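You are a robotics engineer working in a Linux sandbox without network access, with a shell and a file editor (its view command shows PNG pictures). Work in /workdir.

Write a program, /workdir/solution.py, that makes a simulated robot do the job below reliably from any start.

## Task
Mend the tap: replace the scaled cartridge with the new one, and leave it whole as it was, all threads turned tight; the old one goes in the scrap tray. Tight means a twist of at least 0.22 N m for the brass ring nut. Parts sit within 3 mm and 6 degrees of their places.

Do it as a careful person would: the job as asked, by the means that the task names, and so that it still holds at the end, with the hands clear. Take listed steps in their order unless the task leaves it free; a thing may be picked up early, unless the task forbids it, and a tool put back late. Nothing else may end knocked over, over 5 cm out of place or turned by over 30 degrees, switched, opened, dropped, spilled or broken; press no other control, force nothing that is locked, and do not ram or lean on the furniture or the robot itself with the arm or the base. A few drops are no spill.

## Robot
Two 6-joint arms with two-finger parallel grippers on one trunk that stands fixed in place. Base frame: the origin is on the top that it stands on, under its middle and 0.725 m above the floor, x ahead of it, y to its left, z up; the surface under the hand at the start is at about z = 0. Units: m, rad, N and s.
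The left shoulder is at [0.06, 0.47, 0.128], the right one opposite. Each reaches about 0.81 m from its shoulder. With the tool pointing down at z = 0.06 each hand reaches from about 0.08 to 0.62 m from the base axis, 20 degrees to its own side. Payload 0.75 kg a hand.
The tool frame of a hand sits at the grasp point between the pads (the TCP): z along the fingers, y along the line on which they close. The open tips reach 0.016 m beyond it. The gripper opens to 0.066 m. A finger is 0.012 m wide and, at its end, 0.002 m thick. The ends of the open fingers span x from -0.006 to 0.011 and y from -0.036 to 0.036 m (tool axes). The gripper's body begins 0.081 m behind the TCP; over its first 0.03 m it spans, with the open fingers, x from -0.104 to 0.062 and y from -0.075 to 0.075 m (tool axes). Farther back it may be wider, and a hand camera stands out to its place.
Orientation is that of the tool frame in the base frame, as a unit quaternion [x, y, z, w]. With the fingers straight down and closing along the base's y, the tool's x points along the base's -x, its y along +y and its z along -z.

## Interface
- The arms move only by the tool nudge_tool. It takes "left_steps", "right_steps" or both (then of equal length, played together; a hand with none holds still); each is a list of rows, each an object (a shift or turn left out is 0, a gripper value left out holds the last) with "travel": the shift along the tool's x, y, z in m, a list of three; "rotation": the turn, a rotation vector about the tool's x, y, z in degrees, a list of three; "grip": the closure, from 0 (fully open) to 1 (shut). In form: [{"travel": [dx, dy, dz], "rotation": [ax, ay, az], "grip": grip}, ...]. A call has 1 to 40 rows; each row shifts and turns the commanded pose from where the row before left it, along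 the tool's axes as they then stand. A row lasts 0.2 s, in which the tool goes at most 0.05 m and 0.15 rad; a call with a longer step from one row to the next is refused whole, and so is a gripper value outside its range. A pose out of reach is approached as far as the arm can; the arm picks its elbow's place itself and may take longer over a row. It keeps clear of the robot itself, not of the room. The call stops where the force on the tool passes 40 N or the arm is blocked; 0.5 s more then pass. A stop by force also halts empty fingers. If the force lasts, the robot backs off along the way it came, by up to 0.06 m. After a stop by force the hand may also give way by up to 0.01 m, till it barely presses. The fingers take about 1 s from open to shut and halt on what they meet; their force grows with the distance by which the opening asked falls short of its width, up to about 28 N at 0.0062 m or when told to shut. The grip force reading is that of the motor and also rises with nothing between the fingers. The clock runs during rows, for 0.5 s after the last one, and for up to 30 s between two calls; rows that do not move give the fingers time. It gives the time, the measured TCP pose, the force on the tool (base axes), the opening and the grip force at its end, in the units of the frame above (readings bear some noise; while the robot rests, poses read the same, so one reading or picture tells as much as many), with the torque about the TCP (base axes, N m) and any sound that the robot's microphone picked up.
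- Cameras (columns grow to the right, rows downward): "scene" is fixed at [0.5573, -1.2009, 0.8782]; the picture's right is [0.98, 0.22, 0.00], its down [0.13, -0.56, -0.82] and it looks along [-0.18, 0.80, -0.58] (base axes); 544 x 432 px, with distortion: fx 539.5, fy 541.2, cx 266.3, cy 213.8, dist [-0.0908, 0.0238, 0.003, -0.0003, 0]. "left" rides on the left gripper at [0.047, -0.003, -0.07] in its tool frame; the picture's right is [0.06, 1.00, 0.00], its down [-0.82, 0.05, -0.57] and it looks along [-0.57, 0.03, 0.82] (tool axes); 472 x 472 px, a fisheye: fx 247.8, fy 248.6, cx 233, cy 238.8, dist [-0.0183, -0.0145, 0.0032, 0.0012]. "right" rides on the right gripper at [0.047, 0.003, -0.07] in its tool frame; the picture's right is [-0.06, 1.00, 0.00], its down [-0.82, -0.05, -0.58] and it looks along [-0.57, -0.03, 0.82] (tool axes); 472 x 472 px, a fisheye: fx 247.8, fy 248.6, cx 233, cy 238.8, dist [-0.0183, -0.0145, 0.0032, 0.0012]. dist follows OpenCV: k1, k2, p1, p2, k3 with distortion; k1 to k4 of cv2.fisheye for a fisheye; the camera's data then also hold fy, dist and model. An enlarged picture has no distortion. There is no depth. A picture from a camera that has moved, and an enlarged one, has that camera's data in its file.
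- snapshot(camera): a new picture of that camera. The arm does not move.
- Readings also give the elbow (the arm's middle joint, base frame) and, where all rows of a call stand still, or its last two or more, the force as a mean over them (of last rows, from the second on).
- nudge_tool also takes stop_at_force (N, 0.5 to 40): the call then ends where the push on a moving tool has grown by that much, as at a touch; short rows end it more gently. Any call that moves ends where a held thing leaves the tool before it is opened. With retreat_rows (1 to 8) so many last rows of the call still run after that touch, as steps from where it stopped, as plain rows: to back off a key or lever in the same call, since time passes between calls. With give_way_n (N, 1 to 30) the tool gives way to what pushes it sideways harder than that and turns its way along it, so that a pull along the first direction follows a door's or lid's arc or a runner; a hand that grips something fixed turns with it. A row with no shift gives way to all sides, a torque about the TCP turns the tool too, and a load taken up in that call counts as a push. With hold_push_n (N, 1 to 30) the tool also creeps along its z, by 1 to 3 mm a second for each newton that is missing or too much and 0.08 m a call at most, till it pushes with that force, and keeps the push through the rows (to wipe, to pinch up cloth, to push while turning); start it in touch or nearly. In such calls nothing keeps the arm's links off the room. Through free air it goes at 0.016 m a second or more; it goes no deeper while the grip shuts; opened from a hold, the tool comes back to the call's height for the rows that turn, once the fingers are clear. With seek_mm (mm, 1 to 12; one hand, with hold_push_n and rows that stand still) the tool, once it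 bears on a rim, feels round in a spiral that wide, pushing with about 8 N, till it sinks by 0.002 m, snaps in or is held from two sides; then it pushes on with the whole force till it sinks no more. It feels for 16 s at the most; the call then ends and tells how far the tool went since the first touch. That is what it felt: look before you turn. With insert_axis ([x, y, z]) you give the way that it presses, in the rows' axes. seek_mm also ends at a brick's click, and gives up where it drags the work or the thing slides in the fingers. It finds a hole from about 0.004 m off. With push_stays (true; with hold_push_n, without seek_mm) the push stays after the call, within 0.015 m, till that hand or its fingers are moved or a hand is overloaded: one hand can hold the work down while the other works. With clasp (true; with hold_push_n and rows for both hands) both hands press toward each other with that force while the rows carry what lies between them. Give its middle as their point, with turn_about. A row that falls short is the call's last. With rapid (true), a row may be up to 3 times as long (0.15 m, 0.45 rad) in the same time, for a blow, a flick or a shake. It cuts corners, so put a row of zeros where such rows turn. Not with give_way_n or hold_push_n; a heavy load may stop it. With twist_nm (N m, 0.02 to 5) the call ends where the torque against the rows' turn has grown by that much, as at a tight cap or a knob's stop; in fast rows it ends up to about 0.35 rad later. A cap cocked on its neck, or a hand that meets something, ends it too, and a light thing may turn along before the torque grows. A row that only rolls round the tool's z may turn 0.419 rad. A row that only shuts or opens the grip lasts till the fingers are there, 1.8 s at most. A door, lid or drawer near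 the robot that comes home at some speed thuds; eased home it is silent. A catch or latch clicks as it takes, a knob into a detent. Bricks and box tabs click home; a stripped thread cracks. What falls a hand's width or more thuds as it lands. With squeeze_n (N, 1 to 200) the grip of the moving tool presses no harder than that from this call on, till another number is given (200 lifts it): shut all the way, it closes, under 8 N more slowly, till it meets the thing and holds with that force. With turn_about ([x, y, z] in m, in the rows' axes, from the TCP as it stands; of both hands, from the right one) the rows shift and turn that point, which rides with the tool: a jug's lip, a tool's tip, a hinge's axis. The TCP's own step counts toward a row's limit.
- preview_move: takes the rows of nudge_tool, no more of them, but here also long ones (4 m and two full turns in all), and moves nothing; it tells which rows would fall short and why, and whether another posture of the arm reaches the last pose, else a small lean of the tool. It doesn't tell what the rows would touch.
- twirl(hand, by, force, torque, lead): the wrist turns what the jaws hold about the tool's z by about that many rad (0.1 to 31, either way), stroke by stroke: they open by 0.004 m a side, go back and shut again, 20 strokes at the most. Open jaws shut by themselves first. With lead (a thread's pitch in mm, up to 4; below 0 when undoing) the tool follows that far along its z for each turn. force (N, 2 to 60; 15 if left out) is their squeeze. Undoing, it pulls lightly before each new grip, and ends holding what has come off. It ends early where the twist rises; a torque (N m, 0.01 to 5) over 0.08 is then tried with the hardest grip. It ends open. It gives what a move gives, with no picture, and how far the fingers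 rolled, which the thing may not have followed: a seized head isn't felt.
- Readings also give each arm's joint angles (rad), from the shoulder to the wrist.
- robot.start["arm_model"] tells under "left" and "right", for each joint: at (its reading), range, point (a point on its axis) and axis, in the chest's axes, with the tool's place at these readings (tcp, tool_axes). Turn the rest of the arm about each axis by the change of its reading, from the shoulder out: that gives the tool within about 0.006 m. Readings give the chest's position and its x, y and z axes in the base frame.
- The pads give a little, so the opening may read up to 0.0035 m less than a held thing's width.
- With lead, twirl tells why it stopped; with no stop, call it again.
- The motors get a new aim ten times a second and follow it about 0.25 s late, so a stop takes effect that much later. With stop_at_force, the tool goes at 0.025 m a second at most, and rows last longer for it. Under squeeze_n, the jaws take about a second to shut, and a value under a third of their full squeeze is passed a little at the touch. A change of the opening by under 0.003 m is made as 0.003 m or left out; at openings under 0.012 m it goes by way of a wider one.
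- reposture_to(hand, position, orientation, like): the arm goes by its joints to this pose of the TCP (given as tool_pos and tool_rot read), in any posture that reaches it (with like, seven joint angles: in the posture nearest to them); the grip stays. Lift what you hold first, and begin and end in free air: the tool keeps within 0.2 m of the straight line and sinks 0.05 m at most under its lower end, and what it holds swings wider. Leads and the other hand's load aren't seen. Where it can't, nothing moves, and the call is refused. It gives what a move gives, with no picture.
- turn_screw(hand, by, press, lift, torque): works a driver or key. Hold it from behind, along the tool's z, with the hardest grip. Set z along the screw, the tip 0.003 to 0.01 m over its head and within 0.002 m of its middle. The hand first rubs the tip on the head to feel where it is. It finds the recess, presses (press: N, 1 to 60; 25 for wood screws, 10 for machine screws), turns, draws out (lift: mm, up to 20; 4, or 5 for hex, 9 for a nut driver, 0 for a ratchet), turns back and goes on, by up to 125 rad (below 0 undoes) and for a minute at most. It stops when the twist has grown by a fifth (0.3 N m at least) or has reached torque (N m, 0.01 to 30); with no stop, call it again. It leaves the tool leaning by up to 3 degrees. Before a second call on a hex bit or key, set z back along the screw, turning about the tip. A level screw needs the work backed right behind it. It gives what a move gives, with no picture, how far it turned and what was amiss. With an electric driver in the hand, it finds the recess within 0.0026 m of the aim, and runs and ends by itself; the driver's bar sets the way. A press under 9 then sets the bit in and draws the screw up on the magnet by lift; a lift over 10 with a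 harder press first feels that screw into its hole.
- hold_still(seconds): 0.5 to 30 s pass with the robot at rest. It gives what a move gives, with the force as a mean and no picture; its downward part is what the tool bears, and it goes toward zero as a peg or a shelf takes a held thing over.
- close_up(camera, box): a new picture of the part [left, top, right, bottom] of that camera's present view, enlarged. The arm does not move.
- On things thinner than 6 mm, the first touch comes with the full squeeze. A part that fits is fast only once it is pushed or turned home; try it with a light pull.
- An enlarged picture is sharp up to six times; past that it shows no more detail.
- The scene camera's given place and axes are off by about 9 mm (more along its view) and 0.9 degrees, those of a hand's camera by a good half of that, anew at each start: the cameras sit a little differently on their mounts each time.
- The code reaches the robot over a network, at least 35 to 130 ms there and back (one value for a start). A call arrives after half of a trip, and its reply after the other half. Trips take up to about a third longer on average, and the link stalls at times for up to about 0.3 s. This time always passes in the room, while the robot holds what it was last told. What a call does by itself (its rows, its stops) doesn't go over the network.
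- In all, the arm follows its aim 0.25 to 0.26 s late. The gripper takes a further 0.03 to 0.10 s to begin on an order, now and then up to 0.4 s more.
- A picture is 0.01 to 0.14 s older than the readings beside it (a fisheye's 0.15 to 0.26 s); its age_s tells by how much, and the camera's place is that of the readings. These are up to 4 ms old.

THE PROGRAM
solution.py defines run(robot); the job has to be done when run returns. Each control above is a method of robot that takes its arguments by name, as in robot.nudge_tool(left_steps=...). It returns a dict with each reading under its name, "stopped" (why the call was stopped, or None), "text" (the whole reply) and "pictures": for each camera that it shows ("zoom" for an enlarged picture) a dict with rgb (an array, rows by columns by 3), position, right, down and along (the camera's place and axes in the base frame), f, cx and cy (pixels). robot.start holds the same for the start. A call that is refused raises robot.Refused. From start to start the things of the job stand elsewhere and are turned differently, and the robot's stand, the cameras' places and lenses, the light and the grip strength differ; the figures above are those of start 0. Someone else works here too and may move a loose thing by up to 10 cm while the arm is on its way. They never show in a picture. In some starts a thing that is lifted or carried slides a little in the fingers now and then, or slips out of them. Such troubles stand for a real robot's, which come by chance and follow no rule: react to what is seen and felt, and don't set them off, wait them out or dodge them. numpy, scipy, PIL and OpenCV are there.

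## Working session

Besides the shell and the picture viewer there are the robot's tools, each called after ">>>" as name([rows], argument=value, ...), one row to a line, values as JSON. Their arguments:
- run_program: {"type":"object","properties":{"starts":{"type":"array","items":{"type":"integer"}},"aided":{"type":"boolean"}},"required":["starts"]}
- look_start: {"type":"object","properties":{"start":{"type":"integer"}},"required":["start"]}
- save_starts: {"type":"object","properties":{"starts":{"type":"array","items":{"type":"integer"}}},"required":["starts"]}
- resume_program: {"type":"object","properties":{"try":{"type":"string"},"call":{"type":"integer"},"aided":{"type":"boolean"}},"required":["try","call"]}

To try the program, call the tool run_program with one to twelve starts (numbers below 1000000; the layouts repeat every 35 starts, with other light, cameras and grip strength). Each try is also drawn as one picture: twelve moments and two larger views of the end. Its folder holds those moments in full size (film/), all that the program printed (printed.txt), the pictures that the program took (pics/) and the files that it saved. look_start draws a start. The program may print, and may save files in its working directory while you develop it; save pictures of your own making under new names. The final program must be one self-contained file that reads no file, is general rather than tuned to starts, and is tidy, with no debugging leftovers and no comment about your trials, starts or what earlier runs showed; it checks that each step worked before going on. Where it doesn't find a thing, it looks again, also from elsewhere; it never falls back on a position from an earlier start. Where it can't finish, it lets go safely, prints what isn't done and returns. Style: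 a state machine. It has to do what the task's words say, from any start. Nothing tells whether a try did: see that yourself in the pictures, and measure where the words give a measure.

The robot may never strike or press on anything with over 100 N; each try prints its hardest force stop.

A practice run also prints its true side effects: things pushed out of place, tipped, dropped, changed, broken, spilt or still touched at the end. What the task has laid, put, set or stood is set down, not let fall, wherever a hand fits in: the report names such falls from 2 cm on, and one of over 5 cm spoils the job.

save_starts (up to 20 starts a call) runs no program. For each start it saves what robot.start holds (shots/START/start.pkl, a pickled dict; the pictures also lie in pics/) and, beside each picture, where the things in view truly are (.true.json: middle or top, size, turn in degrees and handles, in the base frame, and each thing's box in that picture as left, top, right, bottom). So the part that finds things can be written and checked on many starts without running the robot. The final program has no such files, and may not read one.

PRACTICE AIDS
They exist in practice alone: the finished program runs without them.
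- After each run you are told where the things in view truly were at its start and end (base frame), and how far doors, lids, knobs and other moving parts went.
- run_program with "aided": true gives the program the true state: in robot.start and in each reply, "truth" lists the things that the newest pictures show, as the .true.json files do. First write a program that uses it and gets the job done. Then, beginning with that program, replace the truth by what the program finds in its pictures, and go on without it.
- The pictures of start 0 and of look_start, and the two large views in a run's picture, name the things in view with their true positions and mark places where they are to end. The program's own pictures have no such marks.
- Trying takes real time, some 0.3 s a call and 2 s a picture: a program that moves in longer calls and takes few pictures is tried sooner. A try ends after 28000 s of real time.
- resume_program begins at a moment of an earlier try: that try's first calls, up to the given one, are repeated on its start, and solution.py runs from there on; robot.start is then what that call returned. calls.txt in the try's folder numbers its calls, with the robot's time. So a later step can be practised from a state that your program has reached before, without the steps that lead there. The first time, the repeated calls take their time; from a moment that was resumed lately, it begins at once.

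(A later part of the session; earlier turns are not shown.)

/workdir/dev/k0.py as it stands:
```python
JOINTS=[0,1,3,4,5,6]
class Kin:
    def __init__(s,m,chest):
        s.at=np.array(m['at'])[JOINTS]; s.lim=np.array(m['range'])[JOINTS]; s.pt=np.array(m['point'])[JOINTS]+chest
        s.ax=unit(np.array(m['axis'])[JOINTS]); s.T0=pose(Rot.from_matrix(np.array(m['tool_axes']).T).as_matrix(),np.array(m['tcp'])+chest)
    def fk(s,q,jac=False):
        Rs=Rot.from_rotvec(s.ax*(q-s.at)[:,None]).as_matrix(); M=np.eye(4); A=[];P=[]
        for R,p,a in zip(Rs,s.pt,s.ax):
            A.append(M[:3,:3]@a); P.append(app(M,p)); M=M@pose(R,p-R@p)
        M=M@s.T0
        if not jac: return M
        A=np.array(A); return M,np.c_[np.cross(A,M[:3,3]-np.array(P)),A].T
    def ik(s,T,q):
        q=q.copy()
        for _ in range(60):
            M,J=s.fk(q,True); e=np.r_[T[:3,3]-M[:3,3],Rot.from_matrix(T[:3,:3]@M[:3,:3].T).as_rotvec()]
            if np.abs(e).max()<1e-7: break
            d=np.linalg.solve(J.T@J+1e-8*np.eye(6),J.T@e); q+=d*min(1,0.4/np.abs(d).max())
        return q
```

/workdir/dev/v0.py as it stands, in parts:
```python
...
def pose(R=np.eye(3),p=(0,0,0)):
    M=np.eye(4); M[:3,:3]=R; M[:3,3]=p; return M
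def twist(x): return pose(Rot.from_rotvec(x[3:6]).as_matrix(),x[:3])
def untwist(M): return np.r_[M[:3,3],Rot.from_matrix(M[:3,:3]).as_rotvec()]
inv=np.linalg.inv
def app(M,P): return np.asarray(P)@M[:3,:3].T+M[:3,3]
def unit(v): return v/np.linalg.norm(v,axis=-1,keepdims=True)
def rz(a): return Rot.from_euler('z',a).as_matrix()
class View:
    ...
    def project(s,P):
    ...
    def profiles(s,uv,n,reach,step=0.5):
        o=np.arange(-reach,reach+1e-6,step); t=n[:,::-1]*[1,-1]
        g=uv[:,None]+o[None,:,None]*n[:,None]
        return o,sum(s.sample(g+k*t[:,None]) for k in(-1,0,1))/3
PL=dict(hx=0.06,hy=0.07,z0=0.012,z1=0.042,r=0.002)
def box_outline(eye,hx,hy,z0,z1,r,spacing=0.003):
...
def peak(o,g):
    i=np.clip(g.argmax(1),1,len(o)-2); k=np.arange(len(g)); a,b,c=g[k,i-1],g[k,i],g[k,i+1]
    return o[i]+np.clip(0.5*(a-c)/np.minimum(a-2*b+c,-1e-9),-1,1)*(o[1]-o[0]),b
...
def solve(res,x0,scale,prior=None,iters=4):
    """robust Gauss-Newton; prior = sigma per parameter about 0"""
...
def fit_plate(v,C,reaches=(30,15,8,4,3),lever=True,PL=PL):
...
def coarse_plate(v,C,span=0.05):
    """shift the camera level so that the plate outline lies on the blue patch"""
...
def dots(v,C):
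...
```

```bash
cd /workdir/dev; cat > t3.py <<'E'
import pickle
from v0 import *
exec(open('k0.py').read())
np.set_printoptions(precision=2,suppress=True,linewidth=170)
for s in [8,0,27]:
    st,data=pickle.load(open(f'../runs/006_start{s}/data.pkl','rb'))
    am,W,out=pickle.load(open(f'fit{s}.pkl','rb')); K=Kin(am['right'],np.array([0,0,0.128]))
    v0=View(st['pictures']['right']); X0=inv(K.T0)@v0.given
    if s==8: print(X0*1000)
    V=[]
    for i,o in enumerate(out):
        v=View(data[i][2]); q=K.ik(v.given@inv(X0),np.array(o[1]['right_joint angles'])[JOINTS])
        V.append([v,q,o[4],i,o[0]])
    def cam(x,q):
        return inv(W@pose(rz(x[2]),[x[0],x[1],x[3]]))@K.fk(q+x[4:10])@twist(x[10:16])@X0
    x=np.zeros(16)
    for it in range(3):
        G=[w for w in V if w[2]['n']>0.85*w[2]['tot'] or it>0 and w[2]['n']>40]
        res=lambda x:np.concatenate([((v.project(app(inv(cam(x,q)),f['P']))-f['uv'])*f['nn']).sum(1) for v,q,f,i,t in G])
        for sc in (20,5,1): x,r,H=solve(res,x,sc,np.array([.001,.001,.01,.001]+[.05]*6+[.005]*3+[.01]*3)/10,3)
        for w in V:
            C0=cam(x,w[1]); C,w[2]=fit_plate(w[0],C0,(6,4,3))
            if it==2 and s==0 and w[3]<36:
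                f=w[2]; rr=((w[0].project(app(inv(C0),f['P']))-f['uv'])*f['nn']).sum(1); sh=np.linalg.lstsq(f['nn'],rr,rcond=None)[0]
                X=inv(twist(x[10:16])@X0); print(w[3],w[4],f['n'],f['tot'],'px',sh,'dtcp',((C@X)[:3,3]-(C0@X)[:3,3])*1000,np.degrees(Rot.from_matrix(C[:3,:3]@C0[:3,:3].T).as_rotvec()))
    print(s,len(G),'rms',np.sqrt(np.median(r**2))*1.48,'tap',x[:4]*1000,'off deg',np.degrees(x[4:10]),'mount',x[10:13]*1000,np.degrees(x[13:16]))
E
python3 t3.py
```

```text
[[ -58.95 -817.21 -573.32   48.  ]
 [ 998.26  -47.51  -34.91    2.41]
 [   1.29 -574.38  818.59  -70.73]
 [   0.      0.      0.   1000.  ]]
8 48 rms 0.5431073790026079 tap [0.26 0.2  7.55 0.05] off deg [ 0.27  0.23  0.37  1.84 -2.14 -0.09] mount [-6.92  0.48  2.99] [-0.15 -0.31 -0.  ]
0 v 139 144 px [-0.09  0.07] dtcp [ 0.34  3.39 -0.12] [-0.85  0.05  0.08]
1 v 117 122 px [0.33 0.19] dtcp [-0.24  1.22 -0.05] [-0.31 -0.17  0.09]
2 z 117 122 px [ 0.07 -0.09] dtcp [-0.85  0.84 -0.1 ] [-0.26 -0.3   0.1 ]
3 roll 123 123 px [ 0.17 -0.26] dtcp [ 2.47  2.4  -0.07] [-0.83  0.82  0.06]
4 roll 113 117 px [ 0.07 -0.16] dtcp [0.74 1.42 0.2 ] [-0.45  0.26  0.1 ]
5 roll 113 121 px [0.09 0.17] dtcp [ 0.28  0.35 -0.2 ] [-0.12  0.02  0.06]
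6 roll 123 123 px [0.1  0.09] dtcp [0.21 0.87 0.17] [-0.26  0.07  0.05]
7 roll 109 119 px [-0.03  0.  ] dtcp [ 1.69 -0.24 -0.04] [0.08 0.59 0.03]
8 roll 117 119 px [ 0.01 -0.15] dtcp [-0.36  0.69 -0.2 ] [-0.29 -0.15  0.  ]
9 roll 137 137 px [0.09 0.03] dtcp [ 2.11 -1.01 -0.3 ] [0.33 0.82 0.04]
10 roll 117 120 px [-0.1   0.05] dtcp [-1.04  1.31 -0.19] [-0.44 -0.4   0.04]
11 roll 110 119 px [-0.01 -0.07] dtcp [ 1.54  0.11 -0.24] [-0.06  0.54  0.02]
12 roll 123 123 px [-0.14  0.1 ] dtcp [ 0.67  1.29 -0.14] [-0.47  0.19  0.02]
13 roll 114 121 px [ 0.05 -0.02] dtcp [-0.15  0.83  0.22] [-0.26 -0.05  0.01]
14 roll 116 116 px [0.26 0.11] dtcp [1.16 1.06 0.03] [-0.39  0.31  0.15]
15 v 116 123 px [-0.14  0.2 ] dtcp [ 0.16  1.59 -0.06] [-0.6  -0.02  0.04]
16 small 122 125 px [0.06 0.28] dtcp [-0.05  1.68  0.05] [-0.55 -0.12 -0.02]
17 small 128 128 px [-0.08  0.05] dtcp [-0.65  1.02  0.08] [-0.36 -0.25  0.11]
18 small 126 128 px [ 0.05 -0.05] dtcp [ 0.3   2.15 -0.13] [-0.72  0.11  0.09]
19 small 119 124 px [0.11 0.09] dtcp [-0.1   2.33  0.07] [-0.76 -0.07  0.02]
20 small 123 123 px [-0.01  0.14] dtcp [ 0.64  1.17 -0.02] [-0.4   0.17  0.01]
21 small 122 122 px [-0.09  0.28] dtcp [-0.31  0.68 -0.04] [-0.26 -0.22  0.09]
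22 small 123 123 px [-0.12 -0.01] dtcp [-0.02  0.85  0.26] [-0.33  0.01  0.03]
23 small 118 123 px [-0.17  0.06] dtcp [-0.26  0.81 -0.25] [-0.33 -0.14  0.08]
24 small 118 125 px [ 0.06 -0.18] dtcp [-0.18  2.38 -0.12] [-0.78 -0.01  0.08]
25 small 126 126 px [0.06 0.06] dtcp [-0.5   1.6  -0.08] [-0.5  -0.21  0.11]
26 small 126 127 px [-0.02  0.13] dtcp [ 0.52  2.29 -0.19] [-0.76  0.12  0.04]
27 small 124 124 px [-0.1   0.17] dtcp [-0.57  1.27  0.11] [-0.46 -0.27  0.11]
28 rand 59 104 px [ 2.07 -0.66] dtcp [-1.89  0.58  2.2 ] [ 0.67 -0.39  0.04]
29 rand 152 152 px [-0.05  0.09] dtcp [1.71 2.76 0.59] [-0.76  0.44  0.16]
30 rand 62 92 px [-0.34 -0.35] dtcp [-1.3  -1.42  1.52] [ 0.28 -0.07  0.14]
31 rand 101 127 px [ 0.45 -0.58] dtcp [-4.74  2.74 -0.87] [-0.71 -0.97  0.18]
32 rand 143 143 px [-0.45 -0.07] dtcp [ 0.23  1.06 -0.06] [-0.41  0.04  0.04]
33 rand 104 105 px [ 0.4  -0.03] dtcp [-0.12  2.21 -0.42] [-0.47 -0.08  0.18]
34 rand 140 140 px [-0.46 -1.14] dtcp [-5.39 -0.28 -2.5 ] [-0.27 -1.23  0.09]
35 rand 105 108 px [0.7  0.09] dtcp [0.75 2.24 0.23] [-0.36  0.21  0.09]
0 48 rms 0.30082143450714594 tap [-0.45 -0.03 -5.84  0.  ] off deg [ 0.    0.59 -0.7  -0.88  1.48 -1.53] mount [-0.61  4.61 -0.94] [-0.08  0.19 -0.06]
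27 48 rms 0.6295860433844526 tap [0.23 0.04 9.41 0.07] off deg [ 0.49  0.47  0.62  1.76 -3.52  0.41] mount [-2.89  4.72  3.89] [-0.38  0.02  0.02]
```

```bash
cd /workdir/dev
cat > a0.py <<'E'
import pickle,json
np.set_printoptions(precision=2,suppress=True,linewidth=200)
LOG=[]
def log(*a): LOG.append(' '.join(str(x) for x in a)); open('log.txt','w').write('\n'.join(LOG)+'\n')
def down(yaw): return rz(yaw)@np.diag([-1.,1,-1])
class Arm:
    def __init__(s,robot,side,st=None):
        st=st or robot.start
        s.robot=robot; s.side=side; s.K=Kin(st['arm_model'][side],np.array([0,0,0.128])); s.take(robot.start); s.qc=s.q.copy()
        s.v0=View(st['pictures'][side]); s.X0=inv(s.K.T0)@s.v0.given
        s.up=np.array([5.5,1,15,3,-3,3])/1000; s.dn=np.array([-7,-22,-2,-3,-8,-7])/1000
    def take(s,r):
        s.r=r; k=s.side; q=np.array(r[k+'_joint angles'])[JOINTS]; M,J=s.K.fk(q,True); J=J[:3]
        s.q=q+J.T@np.linalg.solve(J@J.T+0.01*np.eye(3),np.array(r[k+'_tool_pos'])-M[:3,3])
        s.f=np.array(r.get(k+'_mean force',r[k+'_ft_force'])); s.t=np.array(r[k+'_ft_torque']); s.gap=r[k+'_finger_gap']; s.gf=r[k+'_grasp_force']
    def call(s,name,**kw):
        r=getattr(s.robot,name)(**kw); s.last=r; N[0]+=1
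        if s.side+'_tool_pos' in r: s.take(r)
        if r['stopped']: log('STOP',r['stopped'])
        return r
    def path(s,Q,wait=0,grip=None,**kw):
        Q=list(Q); Q+=[Q[-1] if Q else s.qc]*wait
        while Q:
            rows=[]; A=s.K.fk(s.qc)
            for q in Q[:40]:
                B=s.K.fk(q); d=untwist(inv(A)@B); A=B
                rows.append({'travel':d[:3].round(8).tolist(),'rotation':np.degrees(d[3:]).round(7).tolist()})
            if grip is not None: rows[0]['grip']=grip
            s.qc=q.copy(); Q=Q[40:]
            r=s.call('nudge_tool',**{s.side+'_steps':rows},**kw)
            if r['stopped']: return r
        return r
    def line(s,q,step=0.03,astep=0.12,**kw):
        A,B=s.K.fk(s.qc),s.K.fk(q); n=int(max(1,np.ceil(np.linalg.norm(A[:3,3]-B[:3,3])/step),np.ceil((abs(q[5]-s.qc[5])+abs(q[0]-s.qc[0])+np.arccos(min(1,A[:3,2]@B[:3,2])))/astep)))
        Q=[]
        for t in np.arange(1,n+1)/n:
            qq=s.qc+(q-s.qc)*t; M=s.K.fk(qq); M[:3,3]=A[:3,3]+t*(B[:3,3]-A[:3,3]); Q.append(s.K.ik(M,qq))
        return s.path(Q,**kw)
    def goto(s,qt,n=3,tol=np.array([1,1,1.2,2,2,6])/1000,**kw):
        for i in range(n):
            e=qt-s.q; m=np.abs(e)>tol
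            if not m.any(): break
            q0=s.q.copy(); s.line(np.where(m,qt+np.where(e>0,s.up,s.dn),s.qc),wait=2,**kw)
            lag=s.qc-s.q; moved=np.abs(s.q-q0)>0.001
            new=np.where(moved,lag,lag+0.5*np.sign(e)*tol)
            s.up=np.where(m&(e>0),new,s.up); s.dn=np.where(m&(e<0),new,s.dn)
            if DBG: log('   goto',i,'e0',e*1000,'e',(qt-s.q)*1000,'lag',lag*1000)
    def grip(s,g,**kw): return s.call('nudge_tool',**{s.side+'_steps':[{'grip':g}]},**kw)
    def snap(s): return s.call('snapshot',camera=s.side)['pictures'][s.side]
    def zoom(s,box,cam=None): return s.call('close_up',camera=cam or s.side,box=[int(b) for b in box])['pictures']['zoom']
    def zoom_on(s,Pc,m=6):
        uv=s.v0.project(Pc); lo=np.clip(uv.min(0)-m,15,440); hi=np.clip(uv.max(0)+m,lo+20,460); return s.zoom([*lo,*hi])
    def szoom(s,c,p,h=0.06):
        d=np.array(p)-c['position']; z=d@c['along']
        u=np.array([c['cx']+c['f']*(d@c['right'])/z, c['cy']+c['f']*(d@c['down'])/z]); h=h*c['f']/z
        return s.zoom([max(0,u[0]-h*1.25),max(0,u[1]-h),min(543,u[0]+h*1.25),min(431,u[1]+h)],'scene')
N=[0]; DBG=False
def T(r,name):
    for t in r['truth']:
        if t['name']==name and 'centre' in t: return t
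def park_left(robot):
    l=Arm(robot,'left')
    if l.K.fk(l.q)[1,3]<0.35:
        l.line(l.K.ik(pose(down(0),[0.28,0.45,0.3]),l.q))
E
cat v0.py k0.py a0.py - > ../solution.py <<'E'
def run(robot):
    global DBG
    park_left(robot); a=Arm(robot,'right'); DBG=True
    d=T(robot.start,'chrome dome'); W=pose(rz(np.radians(d['yaw']+90)),[*d['centre'][:2],0]); c=W[:3,3]
    az=np.arctan2(c[1]+0.47,c[0]-0.06)
    rng=np.random.default_rng(1); data=[]
    PTS=np.array([[x,y,0.04] for x in(-.06,.06) for y in(-.07,.07)]+[[0,0,0.145]])
    def rec(tag):
        C=inv(W)@a.K.fk(a.q)@a.X0
        data.append((tag,a.q.copy(),a.qc.copy(),a.gap,a.zoom_on(app(inv(C),PTS),12)))
    def view(M,tag,n=1):
        q=a.q.copy(); q[3]=0; q[5]=np.angle(np.exp(1j*(q[0]-np.arctan2(-M[1,0],-M[0,0])))); q=a.K.ik(M,q)
        if np.abs(a.K.fk(q)-M).max()>1e-4 or (q<a.K.lim[:,0]+.1).any() or (q>a.K.lim[:,1]-.1).any() or q[2]<0.25: return
        uv=a.v0.project(app(inv(inv(W)@M@a.X0),PTS))
        if np.linalg.norm(uv-a.v0.c,axis=1).max()>215 or uv[:,1].max()>270: return
        a.goto(q,n); rec(tag); return True
    try:
        for dy in [0,-50,-100,-150,-75,-25,25,75,150,100,50,0]: view(pose(down(az+np.radians(dy)),c+[0,0,0.18]),'roll',4)
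        for ax in range(3):
            for k in [1,2,1,0]:
                view(pose(down(az),c+[0,0,0.18]+np.eye(3)[ax]*k*0.004),'small',4)
        k=0
        for i in range(3000):
            p=c+rz(az)@[rng.uniform(-.12,.05),rng.uniform(-.15,.15),rng.uniform(.2,.28)]
            R=Rot.from_rotvec([*rng.uniform(-.4,.4,2),0]).as_matrix()@down(az+rng.uniform(-1.5,1.5))
            if view(pose(R,p),'rand'): k+=1
            if k>=40: break
        a.goto(a.K.ik(pose(down(az),c+rz(az)@[-0.05,-0.14,0.2]),a.q),1)
        for g in [0,0.25,0.5,0.75]:
            a.grip(g); a.path([],2)
            data.append(('finger',a.q.copy(),a.qc.copy(),a.gap,a.zoom([105,130,365,390])))
    finally:
        pickle.dump((robot.start,data),open('data.pkl','wb'))
E
```

```text
(no output)
```

>>> run_program(starts=[8,0,9], aided=true)

```text
start 8: the program ran to its end; ended at 311 s after 208 calls; force stops 0; side effects: none; picture: runs/007_start8/film.png
truly, at the start (base frame, m): mixer tap body middle [0.323, -0.102, 0.06], turned -108.0 degrees; new cartridge middle [0.346, 0.07, 0.044], turned -173.0 degrees; chrome dome middle [0.353, -0.112, 0.109], turned -108.0 degrees; tap lever middle [0.327, -0.104, 0.133], turned -108.0 degrees; scrap tray top [0.215, 0.108, 0.016], turned -91.0 degrees; scrap tray middle [0.215, 0.108, 0.025], turned -91.0 degrees; plumbing board middle [0.309, -0.079, 0.006], turned -88.0 degrees; tap leaflet middle [0.587, -0.065, 0.133], turned -90.0 degrees
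truly, at the end (base frame, m): mixer tap body middle [0.323, -0.102, 0.06], turned -108.0 degrees; new cartridge middle [0.346, 0.07, 0.044], turned -173.0 degrees; chrome dome middle [0.353, -0.112, 0.109], turned -108.0 degrees; tap lever middle [0.327, -0.104, 0.133], turned -108.0 degrees; scrap tray top [0.215, 0.108, 0.016], turned -91.0 degrees; tap leaflet middle [0.587, -0.065, 0.133], turned -90.0 degrees; plumbing board middle [0.309, -0.079, 0.006], turned -88.0 degrees; scrap tray middle [0.215, 0.108, 0.025], turned -91.0 degrees

start 0: the program ran to its end; ended at 297 s after 208 calls; force stops 0; side effects: none; picture: runs/007_start0/film.png
truly, at the start (base frame, m): mixer tap body middle [0.397, -0.315, 0.06], turned -90.0 degrees; new cartridge middle [0.294, -0.113, 0.044], turned 10.0 degrees; chrome dome middle [0.429, -0.316, 0.109], turned -90.0 degrees; tap lever middle [0.402, -0.315, 0.133], turned -90.0 degrees; scrap tray top [0.122, -0.102, 0.016], turned -46.0 degrees; utility room door lever middle [0.416, 0.479, 0.296], turned to -0.0 degrees (shut 0.0, open 40.0); plumbing board middle [0.331, -0.248, 0.006], turned -46.0 degrees; utility room door middle [0.613, 0.69, 0.274], turned to 88.0 degrees (shut 0.0, open 100.0); scrap tray middle [0.122, -0.102, 0.025], turned -46.0 degrees; tap leaflet middle [0.541, -0.052, 0.133], turned -45.0 degrees
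truly, at the end (base frame, m): mixer tap body middle [0.397, -0.315, 0.06], turned -90.0 degrees; new cartridge middle [0.294, -0.113, 0.044], turned 10.0 degrees; chrome dome middle [0.429, -0.316, 0.109], turned -90.0 degrees; tap lever middle [0.402, -0.315, 0.133], turned -90.0 degrees; scrap tray top [0.122, -0.102, 0.016], turned -46.0 degrees; utility room door lever middle [0.416, 0.479, 0.296], turned to -0.0 degrees (shut 0.0, open 40.0); plumbing board middle [0.331, -0.248, 0.006], turned -46.0 degrees; utility room door middle [0.613, 0.69, 0.274], turned to 88.0 degrees (shut 0.0, open 100.0); tap leaflet middle [0.541, -0.052, 0.133], turned -45.0 degrees
truly, parts that move: utility room door lever turns from 0 (shut) to 40 (open) degrees: -0 at the start, -0 to -0 on the way, -0 at the end; utility room door turns from 0 (shut) to 100 (open) degrees: 88 at the start, 88 to 88 on the way, 88 at the end

start 9: the program ran to its end; ended at 312 s after 203 calls; force stops 0; side effects: none; picture: runs/007_start9/film.png
truly, at the start (base frame, m): mixer tap body middle [0.253, -0.25, 0.06], turned -103.0 degrees; new cartridge middle [0.297, -0.114, 0.044], turned -52.0 degrees; chrome dome middle [0.284, -0.257, 0.109], turned -103.0 degrees; tap lever middle [0.258, -0.251, 0.133], turned -103.0 degrees; scrap tray top [0.261, 0.066, 0.016], turned -88.0 degrees; plumbing board middle [0.32, -0.182, 0.006], turned -88.0 degrees; tap leaflet middle [0.595, -0.15, 0.133], turned -90.0 degrees
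truly, at the end (base frame, m): mixer tap body middle [0.253, -0.25, 0.06], turned -103.0 degrees; new cartridge middle [0.297, -0.114, 0.044], turned -52.0 degrees; chrome dome middle [0.284, -0.257, 0.109], turned -103.0 degrees; tap lever middle [0.258, -0.251, 0.133], turned -103.0 degrees; scrap tray top [0.261, 0.066, 0.016], turned -88.0 degrees; plumbing board middle [0.32, -0.182, 0.006], turned -88.0 degrees; tap leaflet middle [0.595, -0.15, 0.133], turned -90.0 degrees
```

```bash
cd /workdir/dev; sed -n '1,8p;45,64p' ../runs/007_start8/log.txt | tr -s ' '; cat > t4.py <<'E'
import pickle,sys
from v0 import *
exec(open('k0.py').read())
np.set_printoptions(precision=2,suppress=True,linewidth=170)
for s in [8,0,9]:
    st,data=pickle.load(open(f'../runs/007_start{s}/data.pkl','rb'))
    d=[t for t in st['truth'] if t['name']=='chrome dome'][0]
    W=pose(rz(np.radians(d['yaw']+90)),[*d['centre'][:2],0])
    K=Kin(st['arm_model']['right'],np.array([0,0,0.128])); X0=inv(K.T0)@View(st['pictures']['right']).given
    V=[]
    for tag,q,qc,gap,pic in data:
        if tag=='finger': continue
        v=View(pic); q=K.ik(v.given@inv(X0),q); C,f=fit_plate(v,coarse_plate(v,inv(W)@v.given),(25,15,8,4,3)); V.append([v,q,f,tag,None,qc])
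    def cam(x,q): return inv(W@pose(rz(x[2]),[x[0],x[1],x[3]]))@K.fk(q+x[4:10])@twist(x[10:16])@X0
    x=np.zeros(16)
    for it in range(3):
        G=[w for w in V if w[2]['n']>0.85*w[2]['tot'] or it>0 and w[2]['n']>40]
        res=lambda x:np.concatenate([((w[0].project(app(inv(cam(x,w[1])),w[2]['P']))-w[2]['uv'])*w[2]['nn']).sum(1) for w in G])
        for sc in (50,15,5,2): x,r,H=solve(res,x,sc,np.array([.001,.001,.01,.001]+[.05]*6+[.005]*3+[.01]*3),3)
        for w in V:
            C,w[2]=fit_plate(w[0],cam(x,w[1]),(12,6,3)); w[4]=dots(w[0],C); w[2]['C']=C
    print(s,len(G),'rms',np.sqrt(np.median(r**2))*1.48,'tap',x[:4]*1000,'off deg',np.degrees(x[4:10]),'mount',x[10:13]*1000,np.degrees(x[13:16]),np.median([w[2]['rms'] for w in V]))
    for w in V: w[0].rgb=None
    pickle.dump((st['arm_model'],W,X0,x,V),open(f'fit{s}.pkl','wb'))
E
python3 t4.py; cat > t5.py <<'E'
import pickle,sys
from v0 import *
np.set_printoptions(precision=2,suppress=True,linewidth=170)
# plate geometry from free camera poses
V=[]
for s in [8,0,9]: V+=[w for w in pickle.load(open(f'fit{s}.pkl','rb'))[4] if w[2]['n']>0.7*w[2]['tot'] and np.isfinite(w[4]).all()]
print(len(V))
def res(w,g,x):
    v,q,f,tag,u,qc=w; P=f['P']; C=f['C']; eye=C[:3,3]
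    inner=np.clip(P,[-.058,-.068,.014],[.058,.068,.040]); n=(P-inner)/0.002
    Q=inner.copy(); r=0.002+g[3]
    Q[:,0]*=(0.06+g[0]-r)/0.058; Q[:,1]*=(0.07-r)/0.068; Q[:,2]=0.012+g[1]+r+(inner[:,2]-0.014)/0.026*(0.03+g[2]-g[1]-2*r)
    M=twist(x)@inv(C); D=np.array([[-.008+g[4],-.005-g[5]+g[6],.145],[-.008+g[4],.005+g[5]+g[6],.145]])
    return np.r_[((v.project(app(M,Q+r*n))-f['uv'])*f['nn']).sum(1)+g[7],2*(v.project(app(M,D))-u).ravel()]
g=np.zeros(8); X=np.zeros((len(V),6))
for it in range(4):
    H=np.zeros((8,8)); b=np.zeros(8); R=[]
    for i,w in enumerate(V):
        r=res(w,g,X[i]); Jx=np.array([(res(w,g,X[i]+1e-6*e)-r)/1e-6 for e in np.eye(6)]).T; Jg=np.array([(res(w,g+1e-6*e,X[i])-r)/1e-6 for e in np.eye(8)]).T
        Pi=np.linalg.pinv(Jx); X[i]-=Pi@r; r=r-Jx@(Pi@r); Jg=Jg-Jx@(Pi@Jg); R.append(r.std())
        if r.std()<(2 if it<2 else .4): H+=Jg.T@Jg; b+=Jg.T@r
    g-=np.linalg.solve(H,b); print(g*1000,np.sqrt(np.diag(inv(H)))*200,np.median(R))
E
python3 t5.py
```

```text
 goto 0 e0 [ 28.06 370.21 -125.75 0.08 -264.31 -853.68] e [-0.32 -1.61 1.46 -0.1 -0.18 1.32] lag [ 5.18 -0.61 -0.54 -0.17 -8.18 -5.68]
 goto 1 e0 [-0.32 -1.61 1.46 -0.1 -0.18 1.32] e [-1.72 -0.46 -3.6 2.16 3.23 1.32] lag [ 3.78 -22.46 11.4 2.09 -4.77 -5.68]
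 goto 2 e0 [-1.72 -0.46 -3.6 2.16 3.23 1.32] e [ 1.37 -1.04 0.88 -2.23 -2.97 6.32] lag [ -5.63 -23.04 0.35 0.77 -5.97 -0.68]
 goto 3 e0 [ 1.37 -1.04 0.88 -2.23 -2.97 6.32] e [ 0.17 -0.93 1.36 2.12 2.37 -2.68] lag [ 5.35 -23.39 0.82 -0.88 -5.81 0.32]
 goto 0 e0 [ 0.02 -0.91 1.34 2.72 2.12 869.82] e [ 0.61 5.61 -1.68 0.97 -0.64 4.82] lag [ 5.94 -16.86 9.72 1.74 -6.61 5.14]
 goto 1 e0 [ 0.61 5.61 -1.68 0.97 -0.64 4.82] e [ 0.54 3.65 -1.28 0.94 3.21 2.82] lag [ 5.86 3.04 -0.93 1.71 -2.76 3.14]
 goto 2 e0 [ 0.54 3.65 -1.28 0.94 3.21 2.82] e [-1.93 0.72 -1.81 0.74 4.2 0.82] lag [ 3.4 3.75 -3.34 1.51 -2.41 1.14]
 goto 3 e0 [-1.93 0.72 -1.81 0.74 4.2 0.82] e [-0.81 -2.75 3.24 -1.64 -4.51 0.82] lag [-6.44 0.28 -0.71 -0.87 -5.92 1.14]
 goto 1 e0 [ 1.69 -1.05 0.9 -2.09 -0.95 4.32] e [ 0.16 0.92 -2.46 0.11 0.76 -2.68] lag [ 5.09 -20.69 9.3 2.17 -1.78 -1.47]
 goto 2 e0 [ 0.16 0.92 -2.46 0.11 0.76 -2.68] e [ 0.1 0.9 -2.11 -2.92 -2.93 -2.68] lag [ 5.03 -20.71 -3.46 -0.86 -5.47 -1.47]
 goto 3 e0 [ 0.1 0.9 -2.11 -2.92 -2.93 -2.68] e [-0.84 0.54 4.49 -0.32 -3.07 -5.68] lag [ 4.1 -21.07 0.43 1.85 -8.47 -4.47]
 goto 0 e0 [ -7.5 10.26 -10.55 -0.33 2.24 -12.34] e [-2.62 -0.75 -0.14 0.05 -3.86 -5.34] lag [-8.3 -0.21 0.29 2.22 -6.99 -6.57]
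 goto 1 e0 [-2.62 -0.75 -0.14 0.05 -3.86 -5.34] e [ 3.41 -1.7 0.59 -3.36 5.17 -4.34] lag [-4.89 -1.16 1.02 -1.19 -4.3 -5.57]
 goto 2 e0 [ 3.41 -1.7 0.59 -3.36 5.17 -4.34] e [-0.01 -0.62 -0.99 -2.11 4.35 -4.34] lag [ 5.08 -21.31 -0.56 -0.27 -2.64 -5.57]
 goto 3 e0 [-0.01 -0.62 -0.99 -2.11 4.35 -4.34] e [-1.62 -0.63 -0.65 0.05 2.64 -4.34] lag [ 3.48 -21.32 -0.22 -0.22 1. -5.57]
 goto 0 e0 [ -8.2 9.26 -16.03 0.05 8.13 -10.92] e [-2.59 -1.12 0.06 -0.12 -6.13 -3.92] lag [ -7.48 -1.33 0.35 -0.38 -5.13 -10.49]
 goto 1 e0 [-2.59 -1.12 0.06 -0.12 -6.13 -3.92] e [-1.79 1.05 -1. 2.22 -0.42 2.08] lag [ -9.27 -20.26 -0.7 1.96 -4.73 -4.49]
 goto 2 e0 [-1.79 1.05 -1. 2.22 -0.42 2.08] e [ 4.66 0.32 -0.13 -3.01 1.01 2.08] lag [-5.11 -1.01 0.16 -1.05 -3.29 -4.49]
 goto 3 e0 [ 4.66 0.32 -0.13 -3.01 1.01 2.08] e [ 0.93 0.81 -1.26 -2.9 1.48 2.08] lag [ 6.01 -0.53 -0.97 -3.11 -2.82 -4.49]
 goto 0 e0 [ 7.51 -9.09 14.12 -2.89 -4.01 8.66] e [ 1.13 0.17 -3.62 -1.63 0.23 -2.34] lag [ 7.14 -20.09 9.64 -5.74 -4.49 3.2 ]
 goto 1 e0 [ 1.13 0.17 -3.62 -1.63 0.23 -2.34] e [-0.18 0.24 -0.39 -0.19 -2.61 -5.34] lag [ 6.96 -20.03 -0.03 -4.3 -7.33 0.2 ]
 goto 2 e0 [-0.18 0.24 -0.39 -0.19 -2.61 -5.34] e [-0.15 0.07 0.89 -0.18 -3.13 -5.34] lag [ 6.99 -20.19 1.24 -4.29 -7.62 0.2 ]
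 goto 3 e0 [-0.15 0.07 0.89 -0.18 -3.13 -5.34] e [-1.18 0.07 0.83 3.24 8.5 -5.34] lag [ 5.96 -20.19 1.19 -0.87 -0.12 0.2 ]
 goto 0 e0 [ 5.47 -9.65 15.87 3.25 3.19 1.32] e [-2.26 -2.85 3.71 3.36 2.15 1.32] lag [ 4.71 -22.94 13.36 2.32 -2.98 0.2 ]
 goto 1 e0 [-2.26 -2.85 3.71 3.36 2.15 1.32] e [-2.05 5.93 -8.86 0.02 6.26 -0.68] lag [ -7.16 -17.01 4.5 3.34 3.29 -1.8 ]
 goto 2 e0 [-2.05 5.93 -8.86 0.02 6.26 -0.68] e [ 2.58 3.99 -7.48 -2.71 -0.75 -0.68] lag [-5.08 3.48 -7.51 0.61 2.54 -1.8 ]
 goto 3 e0 [ 2.58 3.99 -7.48 -2.71 -0.75 -0.68] e [-0.07 -1.31 0.31 7.01 -3.31 -0.68] lag [ 4.64 2.17 -7.21 1.27 -0.02 -1.8 ]
 goto 0 e0 [ 5.37 10.56 -18.07 7.01 3.2 4.75] e [ 0.9 0.27 2.22 2.25 -4.58 4.75] lag [ 5.54 2.45 -4.99 5.59 -2.04 -1.8 ]
8 64 rms 0.6151542572006954 tap [ 3.45  7.81 17.41  2.21] off deg [ 0.11 -0.02 -0.36  1.99 -2.59 -0.69] mount [-7.45  0.86  6.63] [ 0.1   0.01 -0.03] 0.1299313079441079
0 64 rms 0.6281302825485482 tap [ -4.56  -1.61 -10.85   2.58] off deg [-0.04 -0.16 -0.27 -0.83  1.94 -1.35] mount [-0.26  4.81 -0.43] [ 0.12  0.24 -0.05] 0.1671929596681872
9 64 rms 0.4829596458439575 tap [ 2.08  2.27 13.93  1.1 ] off deg [ 1.41  0.13 -0.35 -2.66 -0.96 -0.29] mount [ 2.01 -1.26  1.66] [-0.14  0.5  -0.01] 0.12682743698909413
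175
[  0.04   1.39  -0.05   1.04  -0.05   0.02   0.05 -70.24] [ 0.    0.02  0.03  0.02  0.01  0.    0.01 26.12] 0.19077569739095193
[  0.04   1.2   -0.21   1.02  -0.12   0.01   0.03 -84.18] [ 0.    0.02  0.03  0.02  0.01  0.    0.01 26.4 ] 0.16016079803838343
[ 0.02  1.57 -0.09  1.09 -0.07  0.03  0.   94.47] [ 0.    0.03  0.04  0.03  0.01  0.    0.01 28.28] 0.15955725449612512
[ 0.02  1.57 -0.09  1.09 -0.07  0.03  0.   97.15] [ 0.    0.03  0.04  0.03  0.01  0.    0.01 28.32] 0.15984338597302866
```

```bash
cd /workdir/dev; sed -i 's/PL=dict(hx=0.06,hy=0.07,z0=0.012,z1=0.042,r=0.002)/PL=dict(hx=0.06,hy=0.07,z0=0.0133,z1=0.042,r=0.003)/' v0.py; python3 t4.py; cat > t6.py <<'E'
import pickle,sys
from v0 import *
exec(open('k0.py').read())
np.set_printoptions(precision=1,suppress=True,linewidth=170)
for s in [8,0,9]:
    am,W,X0,x0,V=pickle.load(open(f'fit{s}.pkl','rb')); K=Kin(am['right'],np.array([0,0,0.128]))
    V=[w for w in V if w[2]['n']>0.7*w[2]['tot']]; q0=V[0][1]
    D=np.array([[-.008,-.005,.145],[-.008,.005,.145]])
    for w in V:
        if not np.abs(w[0].project(app(inv(w[2]['C']),D))-w[4]).max()<1.5: w[4]=None
    def cam(x,q,qc):
        lag=qc-q-np.array([-1,-11,6,0,-6,-2])/1000
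        a1=q[1]-0.0; a2=q[1]+q[2]; a3=a2+q[4]
        g3=np.sin(a3); g2=np.sin(a2); g1=np.sin(a1+0.197)
        fl=np.array([0,x[22]*g1+x[23]*g2+x[24]*g3,x[25]*g2+x[26]*g3,0,x[27]*g3,0])
        qq=q+x[4:10]+x[16:22]*(q-q0)+fl+x[28:34]*np.tanh(lag/0.002)
        return inv(W@twist(np.r_[x[0],x[1],x[3],x[34],x[35],x[2]]))@K.fk(qq)@twist(x[10:16])@X0
    def res(x):
        o=[]
        for w in V:
            M=inv(cam(x,w[1],w[5])); f=w[2]; o.append(((w[0].project(app(M,f['P'][::2]))-f['uv'][::2])*f['nn'][::2]).sum(1))
            if w[4] is not None: o.append(2*(w[0].project(app(M,D))-w[4]).ravel())
        return np.concatenate(o)
    for name,on in [('base',[]),('gain',range(16,22)),('flex',range(22,28)),('lash',range(28,34)),('tilt',range(34,36)),('all',range(16,36))]:
        pr=np.array([.01,.01,.01,.01]+[.05]*6+[.005]*3+[.01]*3+[1e-9]*20); pr[list(on)]=0.02
        x=np.r_[x0,np.zeros(20)]; x,r,H=solve(res,x,3,pr,3)
        print(s,name,'rms',round(np.sqrt(np.median(r**2))*1.48,3),round(r.std(),3),'tap',x[:4]*1000,'off',np.degrees(x[4:10]),'mount',x[10:13]*1000,np.degrees(x[13:16]),x[list(on)]*1000)
E
python3 t6.py | tr -s ' '
```

```text
8 64 rms 0.5339192818028634 tap [ 3.22  7.23 17.3   1.61] off deg [ 0.09  0.09 -0.35  2.02 -2.54 -0.71] mount [-6.97  0.86  7.06] [ 0.11 -0.16 -0.03] 0.1218601866602674
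0 64 rms 0.4537699596414012 tap [ -4.86  -1.72 -11.36   1.93] off deg [-0.06 -0.03 -0.29 -0.79  1.98 -1.34] mount [0.07 4.78 0.38] [ 0.11  0.09 -0.05] 0.15406556661311957
9 64 rms 0.3652679279264722 tap [ 1.79  1.83 13.95  0.63] off deg [ 1.39  0.22 -0.28 -2.63 -0.99 -0.31] mount [ 2.35 -1.29  2.15] [-0.15  0.36 -0.01] 0.10991816730171466
8 base rms 0.561 1.31 tap [9.3 4.9 3.7 2.4] off [-0.7 0. -0.4 2. -2.5 -0.7] mount [-7. 0.9 7. ] [ 0.1 -0.2 -0. ] []
8 gain rms 0.488 1.207 tap [9. 4.3 3.7 3.7] off [-0.7 -0.1 -0.3 2. -2.4 -0.7] mount [-6.8 0.9 6.1] [ 0.1 -0.2 -0. ] [ 5. 6.1 3.9 4.8 3.8 -0.8]
8 flex rms 0.506 1.305 tap [9.6 5.2 3.7 1.5] off [-0.7 0.7 -1. 2. -2.5 -0.7] mount [-6.9 0.9 7.4] [ 0.1 -0.2 -0. ] [-0.8 -9.5 -6.9 9.2 12. -8.5]
8 lash rms 0.518 1.293 tap [9.3 4.9 3.7 2.5] off [-0.7 0. -0.4 2. -2.5 -0.7] mount [-6.9 0.9 6.9] [ 0.1 -0.2 -0. ] [ 0.1 0.2 -0. 0. -0. -0.7]
8 tilt rms 0.562 1.302 tap [9.2 4.8 3.6 1.9] off [-0.7 0.1 -0.4 2. -2.5 -0.7] mount [-7. 0.8 6.9] [ 0.1 -0.2 -0. ] [-0.4 2.3]
8 all rms 0.487 1.169 tap [8.5 3.2 3.6 0.5] off [-0.7 0.2 -0.7 2. -2.3 -0.7] mount [-6.9 0.8 7.8] [ 0.1 -0.2 -0. ] [ 7.6 6.4 3.9 0.8 2.7 -0.7 1.9 -2.5 -0.9 7.6 4.6 -1.5 0.1 0.2 -0. -0.2 -0.1 -0.3 -4.2 4.1]
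0 base rms 0.454 0.594 tap [-6.3 1.6 -1.9 1.6] off [ 0.5 0.1 -0.3 -0.8 2. -1.3] mount [0.2 4.8 0.4] [ 0.1 0.1 -0.1] []
0 gain rms 0.404 0.554 tap [-6.4 1.6 -1.9 1.8] off [ 0.5 0.1 -0.4 -0.8 2.1 -1.4] mount [0.3 4.8 0.7] [ 0.1 0. -0.1] [2.3 3.1 2.7 1.2 0.6 0.1]
0 flex rms 0.423 0.57 tap [-5.7 1.8 -1.9 0.6] off [ 0.5 -0.2 -0.7 -0.8 2. -1.4] mount [0.3 4.8 1.1] [ 0.1 0. -0.1] [-2.9 8.8 -6.4 4.2 4. -0.1]
0 lash rms 0.43 0.586 tap [-6.3 1.6 -1.9 1.7] off [ 0.5 0. -0.3 -0.8 2. -1.4] mount [0.2 4.8 0.4] [ 0.1 0.1 -0.1] [-0.1 0.2 0.2 0.1 0. 0.1]
0 tilt rms 0.45 0.592 tap [-6.3 1.7 -1.9 2.1] off [ 0.5 -0. -0.3 -0.8 2. -1.3] mount [0.2 4.7 0.4] [ 0.1 0.1 -0.1] [ 1.2 -0.7]
0 all rms 0.382 0.537 tap [-6.6 1.5 -1.9 -0.6] off [ 0.5 -0.3 -0.4 -0.8 2.1 -1.4] mount [0.2 4.7 1.8] [ 0.1 0. -0.1] [ 2.9 -3.5 2.4 -1.2 0.9 0.1 5.2 7.9 -7.1 -1.2 5.4 -0.5 -0.1 0.1 0.2 -0.1 0.1 -0. -0.3 3.7]
9 base rms 0.398 1.237 tap [ 5.2 -0.5 1. 0.8] off [ 0.6 0.2 -0.3 -2.6 -1. -0.3] mount [ 2.5 -1.1 2.1] [-0.1 0.3 -0. ] []
9 gain rms 0.371 1.229 tap [ 5.1 -0.5 1. 1. ] off [ 0.6 0.2 -0.3 -2.6 -1. -0.3] mount [ 2.6 -1.1 1.8] [-0.1 0.3 -0. ] [ 1.5 -0.3 0.8 1.8 1.5 0. ]
9 flex rms 0.378 1.236 tap [ 5.4 -0.2 1. 0.3] off [ 0.6 0.3 -0.6 -2.6 -1. -0.3] mount [ 2.6 -1.1 2.5] [-0.1 0.3 -0. ] [-2.4 -0.8 2.8 4.1 -2.4 1.8]
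9 lash rms 0.396 1.215 tap [ 5.2 -0.4 1. 0.8] off [ 0.7 0.2 -0.3 -2.6 -1. -0.3] mount [ 2.6 -1.1 2.1] [-0.1 0.3 -0. ] [ 0. 0.3 0.1 -0.1 0.2 0.1]
9 tilt rms 0.362 1.196 tap [ 5.2 -0.4 1. 0.9] off [ 0.6 0.2 -0.3 -2.6 -0.9 -0.3] mount [ 2.6 -1.5 2.2] [-0.2 0.3 -0. ] [2. 3.3]
9 all rms 0.329 1.152 tap [ 5. -0.6 1. 1. ] off [ 0.6 0.4 -0.2 -2.6 -1. -0.3] mount [ 2.6 -1.5 1.5] [-0.2 0.3 -0. ] [ 1.3 -1.1 0.9 2.2 3.2 -0.1 1.2 -2.2 4.4 -0.3 -5.6 5.7 0.1 0.1 0.1 0.1 0.2 0.3 1.8 3.7]
```

```bash
cd /workdir/dev
cat > t7.py <<'E'
import pickle,sys
from v0 import *
exec(open('k0.py').read())
np.set_printoptions(precision=2,suppress=True,linewidth=170)
F=[]
for s in [8,0,9]:
    st,data=pickle.load(open(f'../runs/007_start{s}/data.pkl','rb'))
    am,W,X0,x,V=pickle.load(open(f'fit{s}.pkl','rb')); X=twist(x[10:16])@X0
    F+=[(View(d[4]),X,d[3],k) for k in [[8,0,9].index(s)] for d in data if d[0]=='finger']
g=np.array([[.009,.010,-.005],[.006,.002,.016],[.006,0,.016],[-.006,0,.016],[-.009,0,-.005]])
def pts(g,gap,sg,t):
    G=(g+[0,gap/2,0])*[1,sg,1]
    return np.vstack([G[i]+t[:,None]*(G[i+1]-G[i]) for i in(0,2,3)]),np.vstack([np.tile(unit(G[i+1]-G[i]),(len(t),1)) for i in(0,2,3)])
t=np.linspace(.1,.9,12); x=np.zeros(24)
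for reach in(20,12,6,3,3):
    O=[]
    for v,X,gap,k in F:
        for sg in(-1,1):
            P,D=pts(g+x[:15].reshape(5,3),gap,sg,t); P=P+x[15+3*k:18+3*k]; M=inv(X); uv=v.project(app(M,P)); d=unit(v.project(app(M,P+1e-4*D))-uv); n=d[:,::-1]*[1,-1]*-sg
            o,pr=v.profiles(uv,n,reach); gr=gaussian_filter1d(pr.mean(2),2,axis=1,order=1,mode='nearest'); off,stg=peak(o,gr)
            O.append((v,M,gap,sg,uv+off[:,None]*n,n,k))
    res=lambda x:np.concatenate([((v.project(app(M,pts(g+x[:15].reshape(5,3),gap,sg,t)[0]+x[15+3*k:18+3*k]))-uv)*n).sum(1) for v,M,gap,sg,uv,n,k in O])
    x,r,H=solve(res,x,reach/4,np.r_[np.ones(15)*.002,np.ones(9)*.0003])
    print(np.median(abs(r)))
print((g+x[:15].reshape(5,3))*1000,x[15:]*1000)
ims=[]
for v,X,gap,k in [F[0],F[6],F[9]]:
    im=v.rgb.astype(np.uint8).copy()
    for sg in(-1,1):
        for u in v.project(app(inv(X),pts(g+x[:15].reshape(5,3),gap,sg,t)[0]+x[15+3*k:18+3*k])): cv2.circle(im,tuple(int(round(a)) for a in u),1,(0,255,0),-1)
    ims.append(im)
cv2.imwrite('../pics/a.png',np.hstack(ims)[:,:,::-1])
E
python3 t7.py
```

```text
0.8092155989185352
0.37914837965169845
0.22402830823028314
0.19650860668639913
0.1823872703593869
[[12.13  2.51 -5.28]
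 [ 8.24  0.11 16.2 ]
 [ 5.99 -0.11 15.38]
 [-1.37 -0.11 15.54]
 [-9.    2.06 -4.77]] [ 0.42  0.41 -0.27 -0.47  0.25 -0.09  0.27  0.25  0.34]
```

View /workdir/pics/a.png

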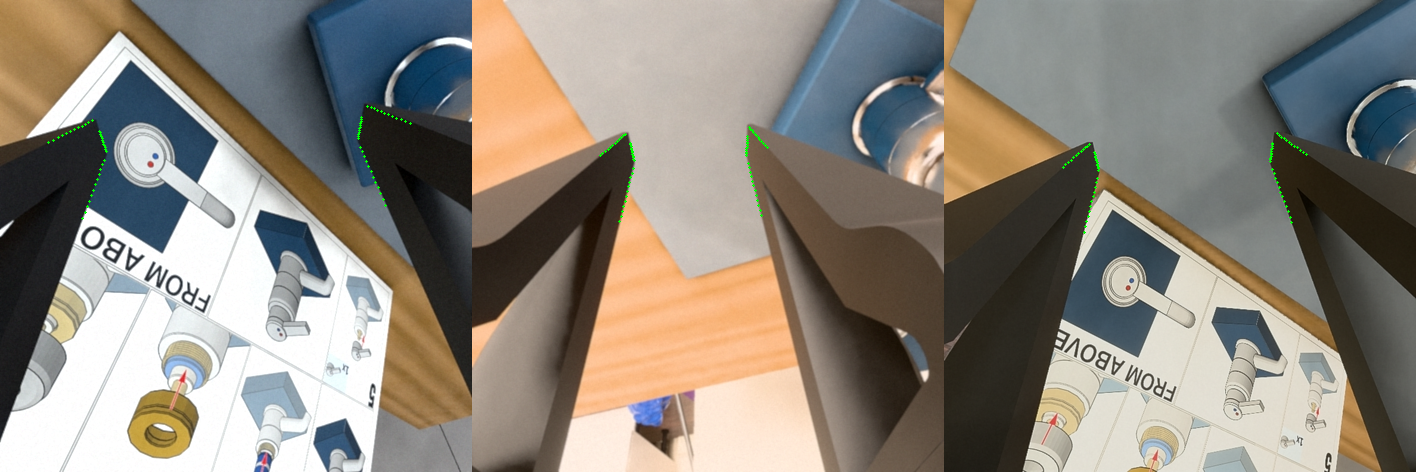

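```bash
cd /workdir/dev; cat v0.py k0.py a0.py - > ../solution.py <<'E'
def run(robot):
    park_left(robot); a=Arm(robot,'right')
    d=T(robot.start,'chrome dome'); c=np.array([*d['centre'][:2],0]); az=np.arctan2(c[1]+0.47,c[0]-0.06)
    M0=pose(down(az),c+[0,0,0.2]); q0=a.K.ik(M0,a.q); a.line(q0,wait=3)
    def show(t):
        log(t,'cmd',((a.qc-q0)*1000).round(1),'q',((a.q-q0)*1000).round(1),'p',(rz(-az)@(a.K.fk(a.q)[:3,3]-M0[:3,3])*1000).round(1))
    show('start')
    for i in range(3): a.path([],2); show('zero')
    for i in range(2): a.call('hold_still',seconds=1); show('still')
    a.grip(0.3); show('grip'); a.grip(0.0); show('grip')
    for j,st in((4,.002),(0,.002),(3,.003)):
        for k in [1]*6+[-1]*8:
            a.path([a.qc+np.eye(6)[j]*st*k*t for t in(.25,.5,.75,1)],2); show(f'j{j}')
    for j,st in((1,.008),(2,.008)):
        for k in [1]*5+[-1]*5:
            a.path([a.qc+np.eye(6)[j]*st*k*t for t in(.25,.5,.75,1)],2); show(f'j{j}')
E
```

```text
(no output)
```

>>> run_program(starts=[8], aided=true)

```text
start 8: the program ran to its end; ended at 131 s after 71 calls; force stops 0; side effects: none; picture: runs/008_start8/film.png
truly, at the start (base frame, m): mixer tap body middle [0.323, -0.102, 0.06], turned -108.0 degrees; new cartridge middle [0.346, 0.07, 0.044], turned -173.0 degrees; chrome dome middle [0.353, -0.112, 0.109], turned -108.0 degrees; tap lever middle [0.327, -0.104, 0.133], turned -108.0 degrees; scrap tray top [0.215, 0.108, 0.016], turned -91.0 degrees; scrap tray middle [0.215, 0.108, 0.025], turned -91.0 degrees; plumbing board middle [0.309, -0.079, 0.006], turned -88.0 degrees; tap leaflet middle [0.587, -0.065, 0.133], turned -90.0 degrees
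truly, at the end (base frame, m): mixer tap body middle [0.323, -0.102, 0.06], turned -108.0 degrees; new cartridge middle [0.346, 0.07, 0.044], turned -173.0 degrees; chrome dome middle [0.353, -0.112, 0.109], turned -108.0 degrees; tap lever middle [0.327, -0.104, 0.133], turned -108.0 degrees; scrap tray top [0.215, 0.108, 0.016], turned -91.0 degrees; plumbing board middle [0.309, -0.079, 0.006], turned -88.0 degrees; tap leaflet middle [0.587, -0.065, 0.133], turned -90.0 degrees; scrap tray middle [0.215, 0.108, 0.025], turned -91.0 degrees
```

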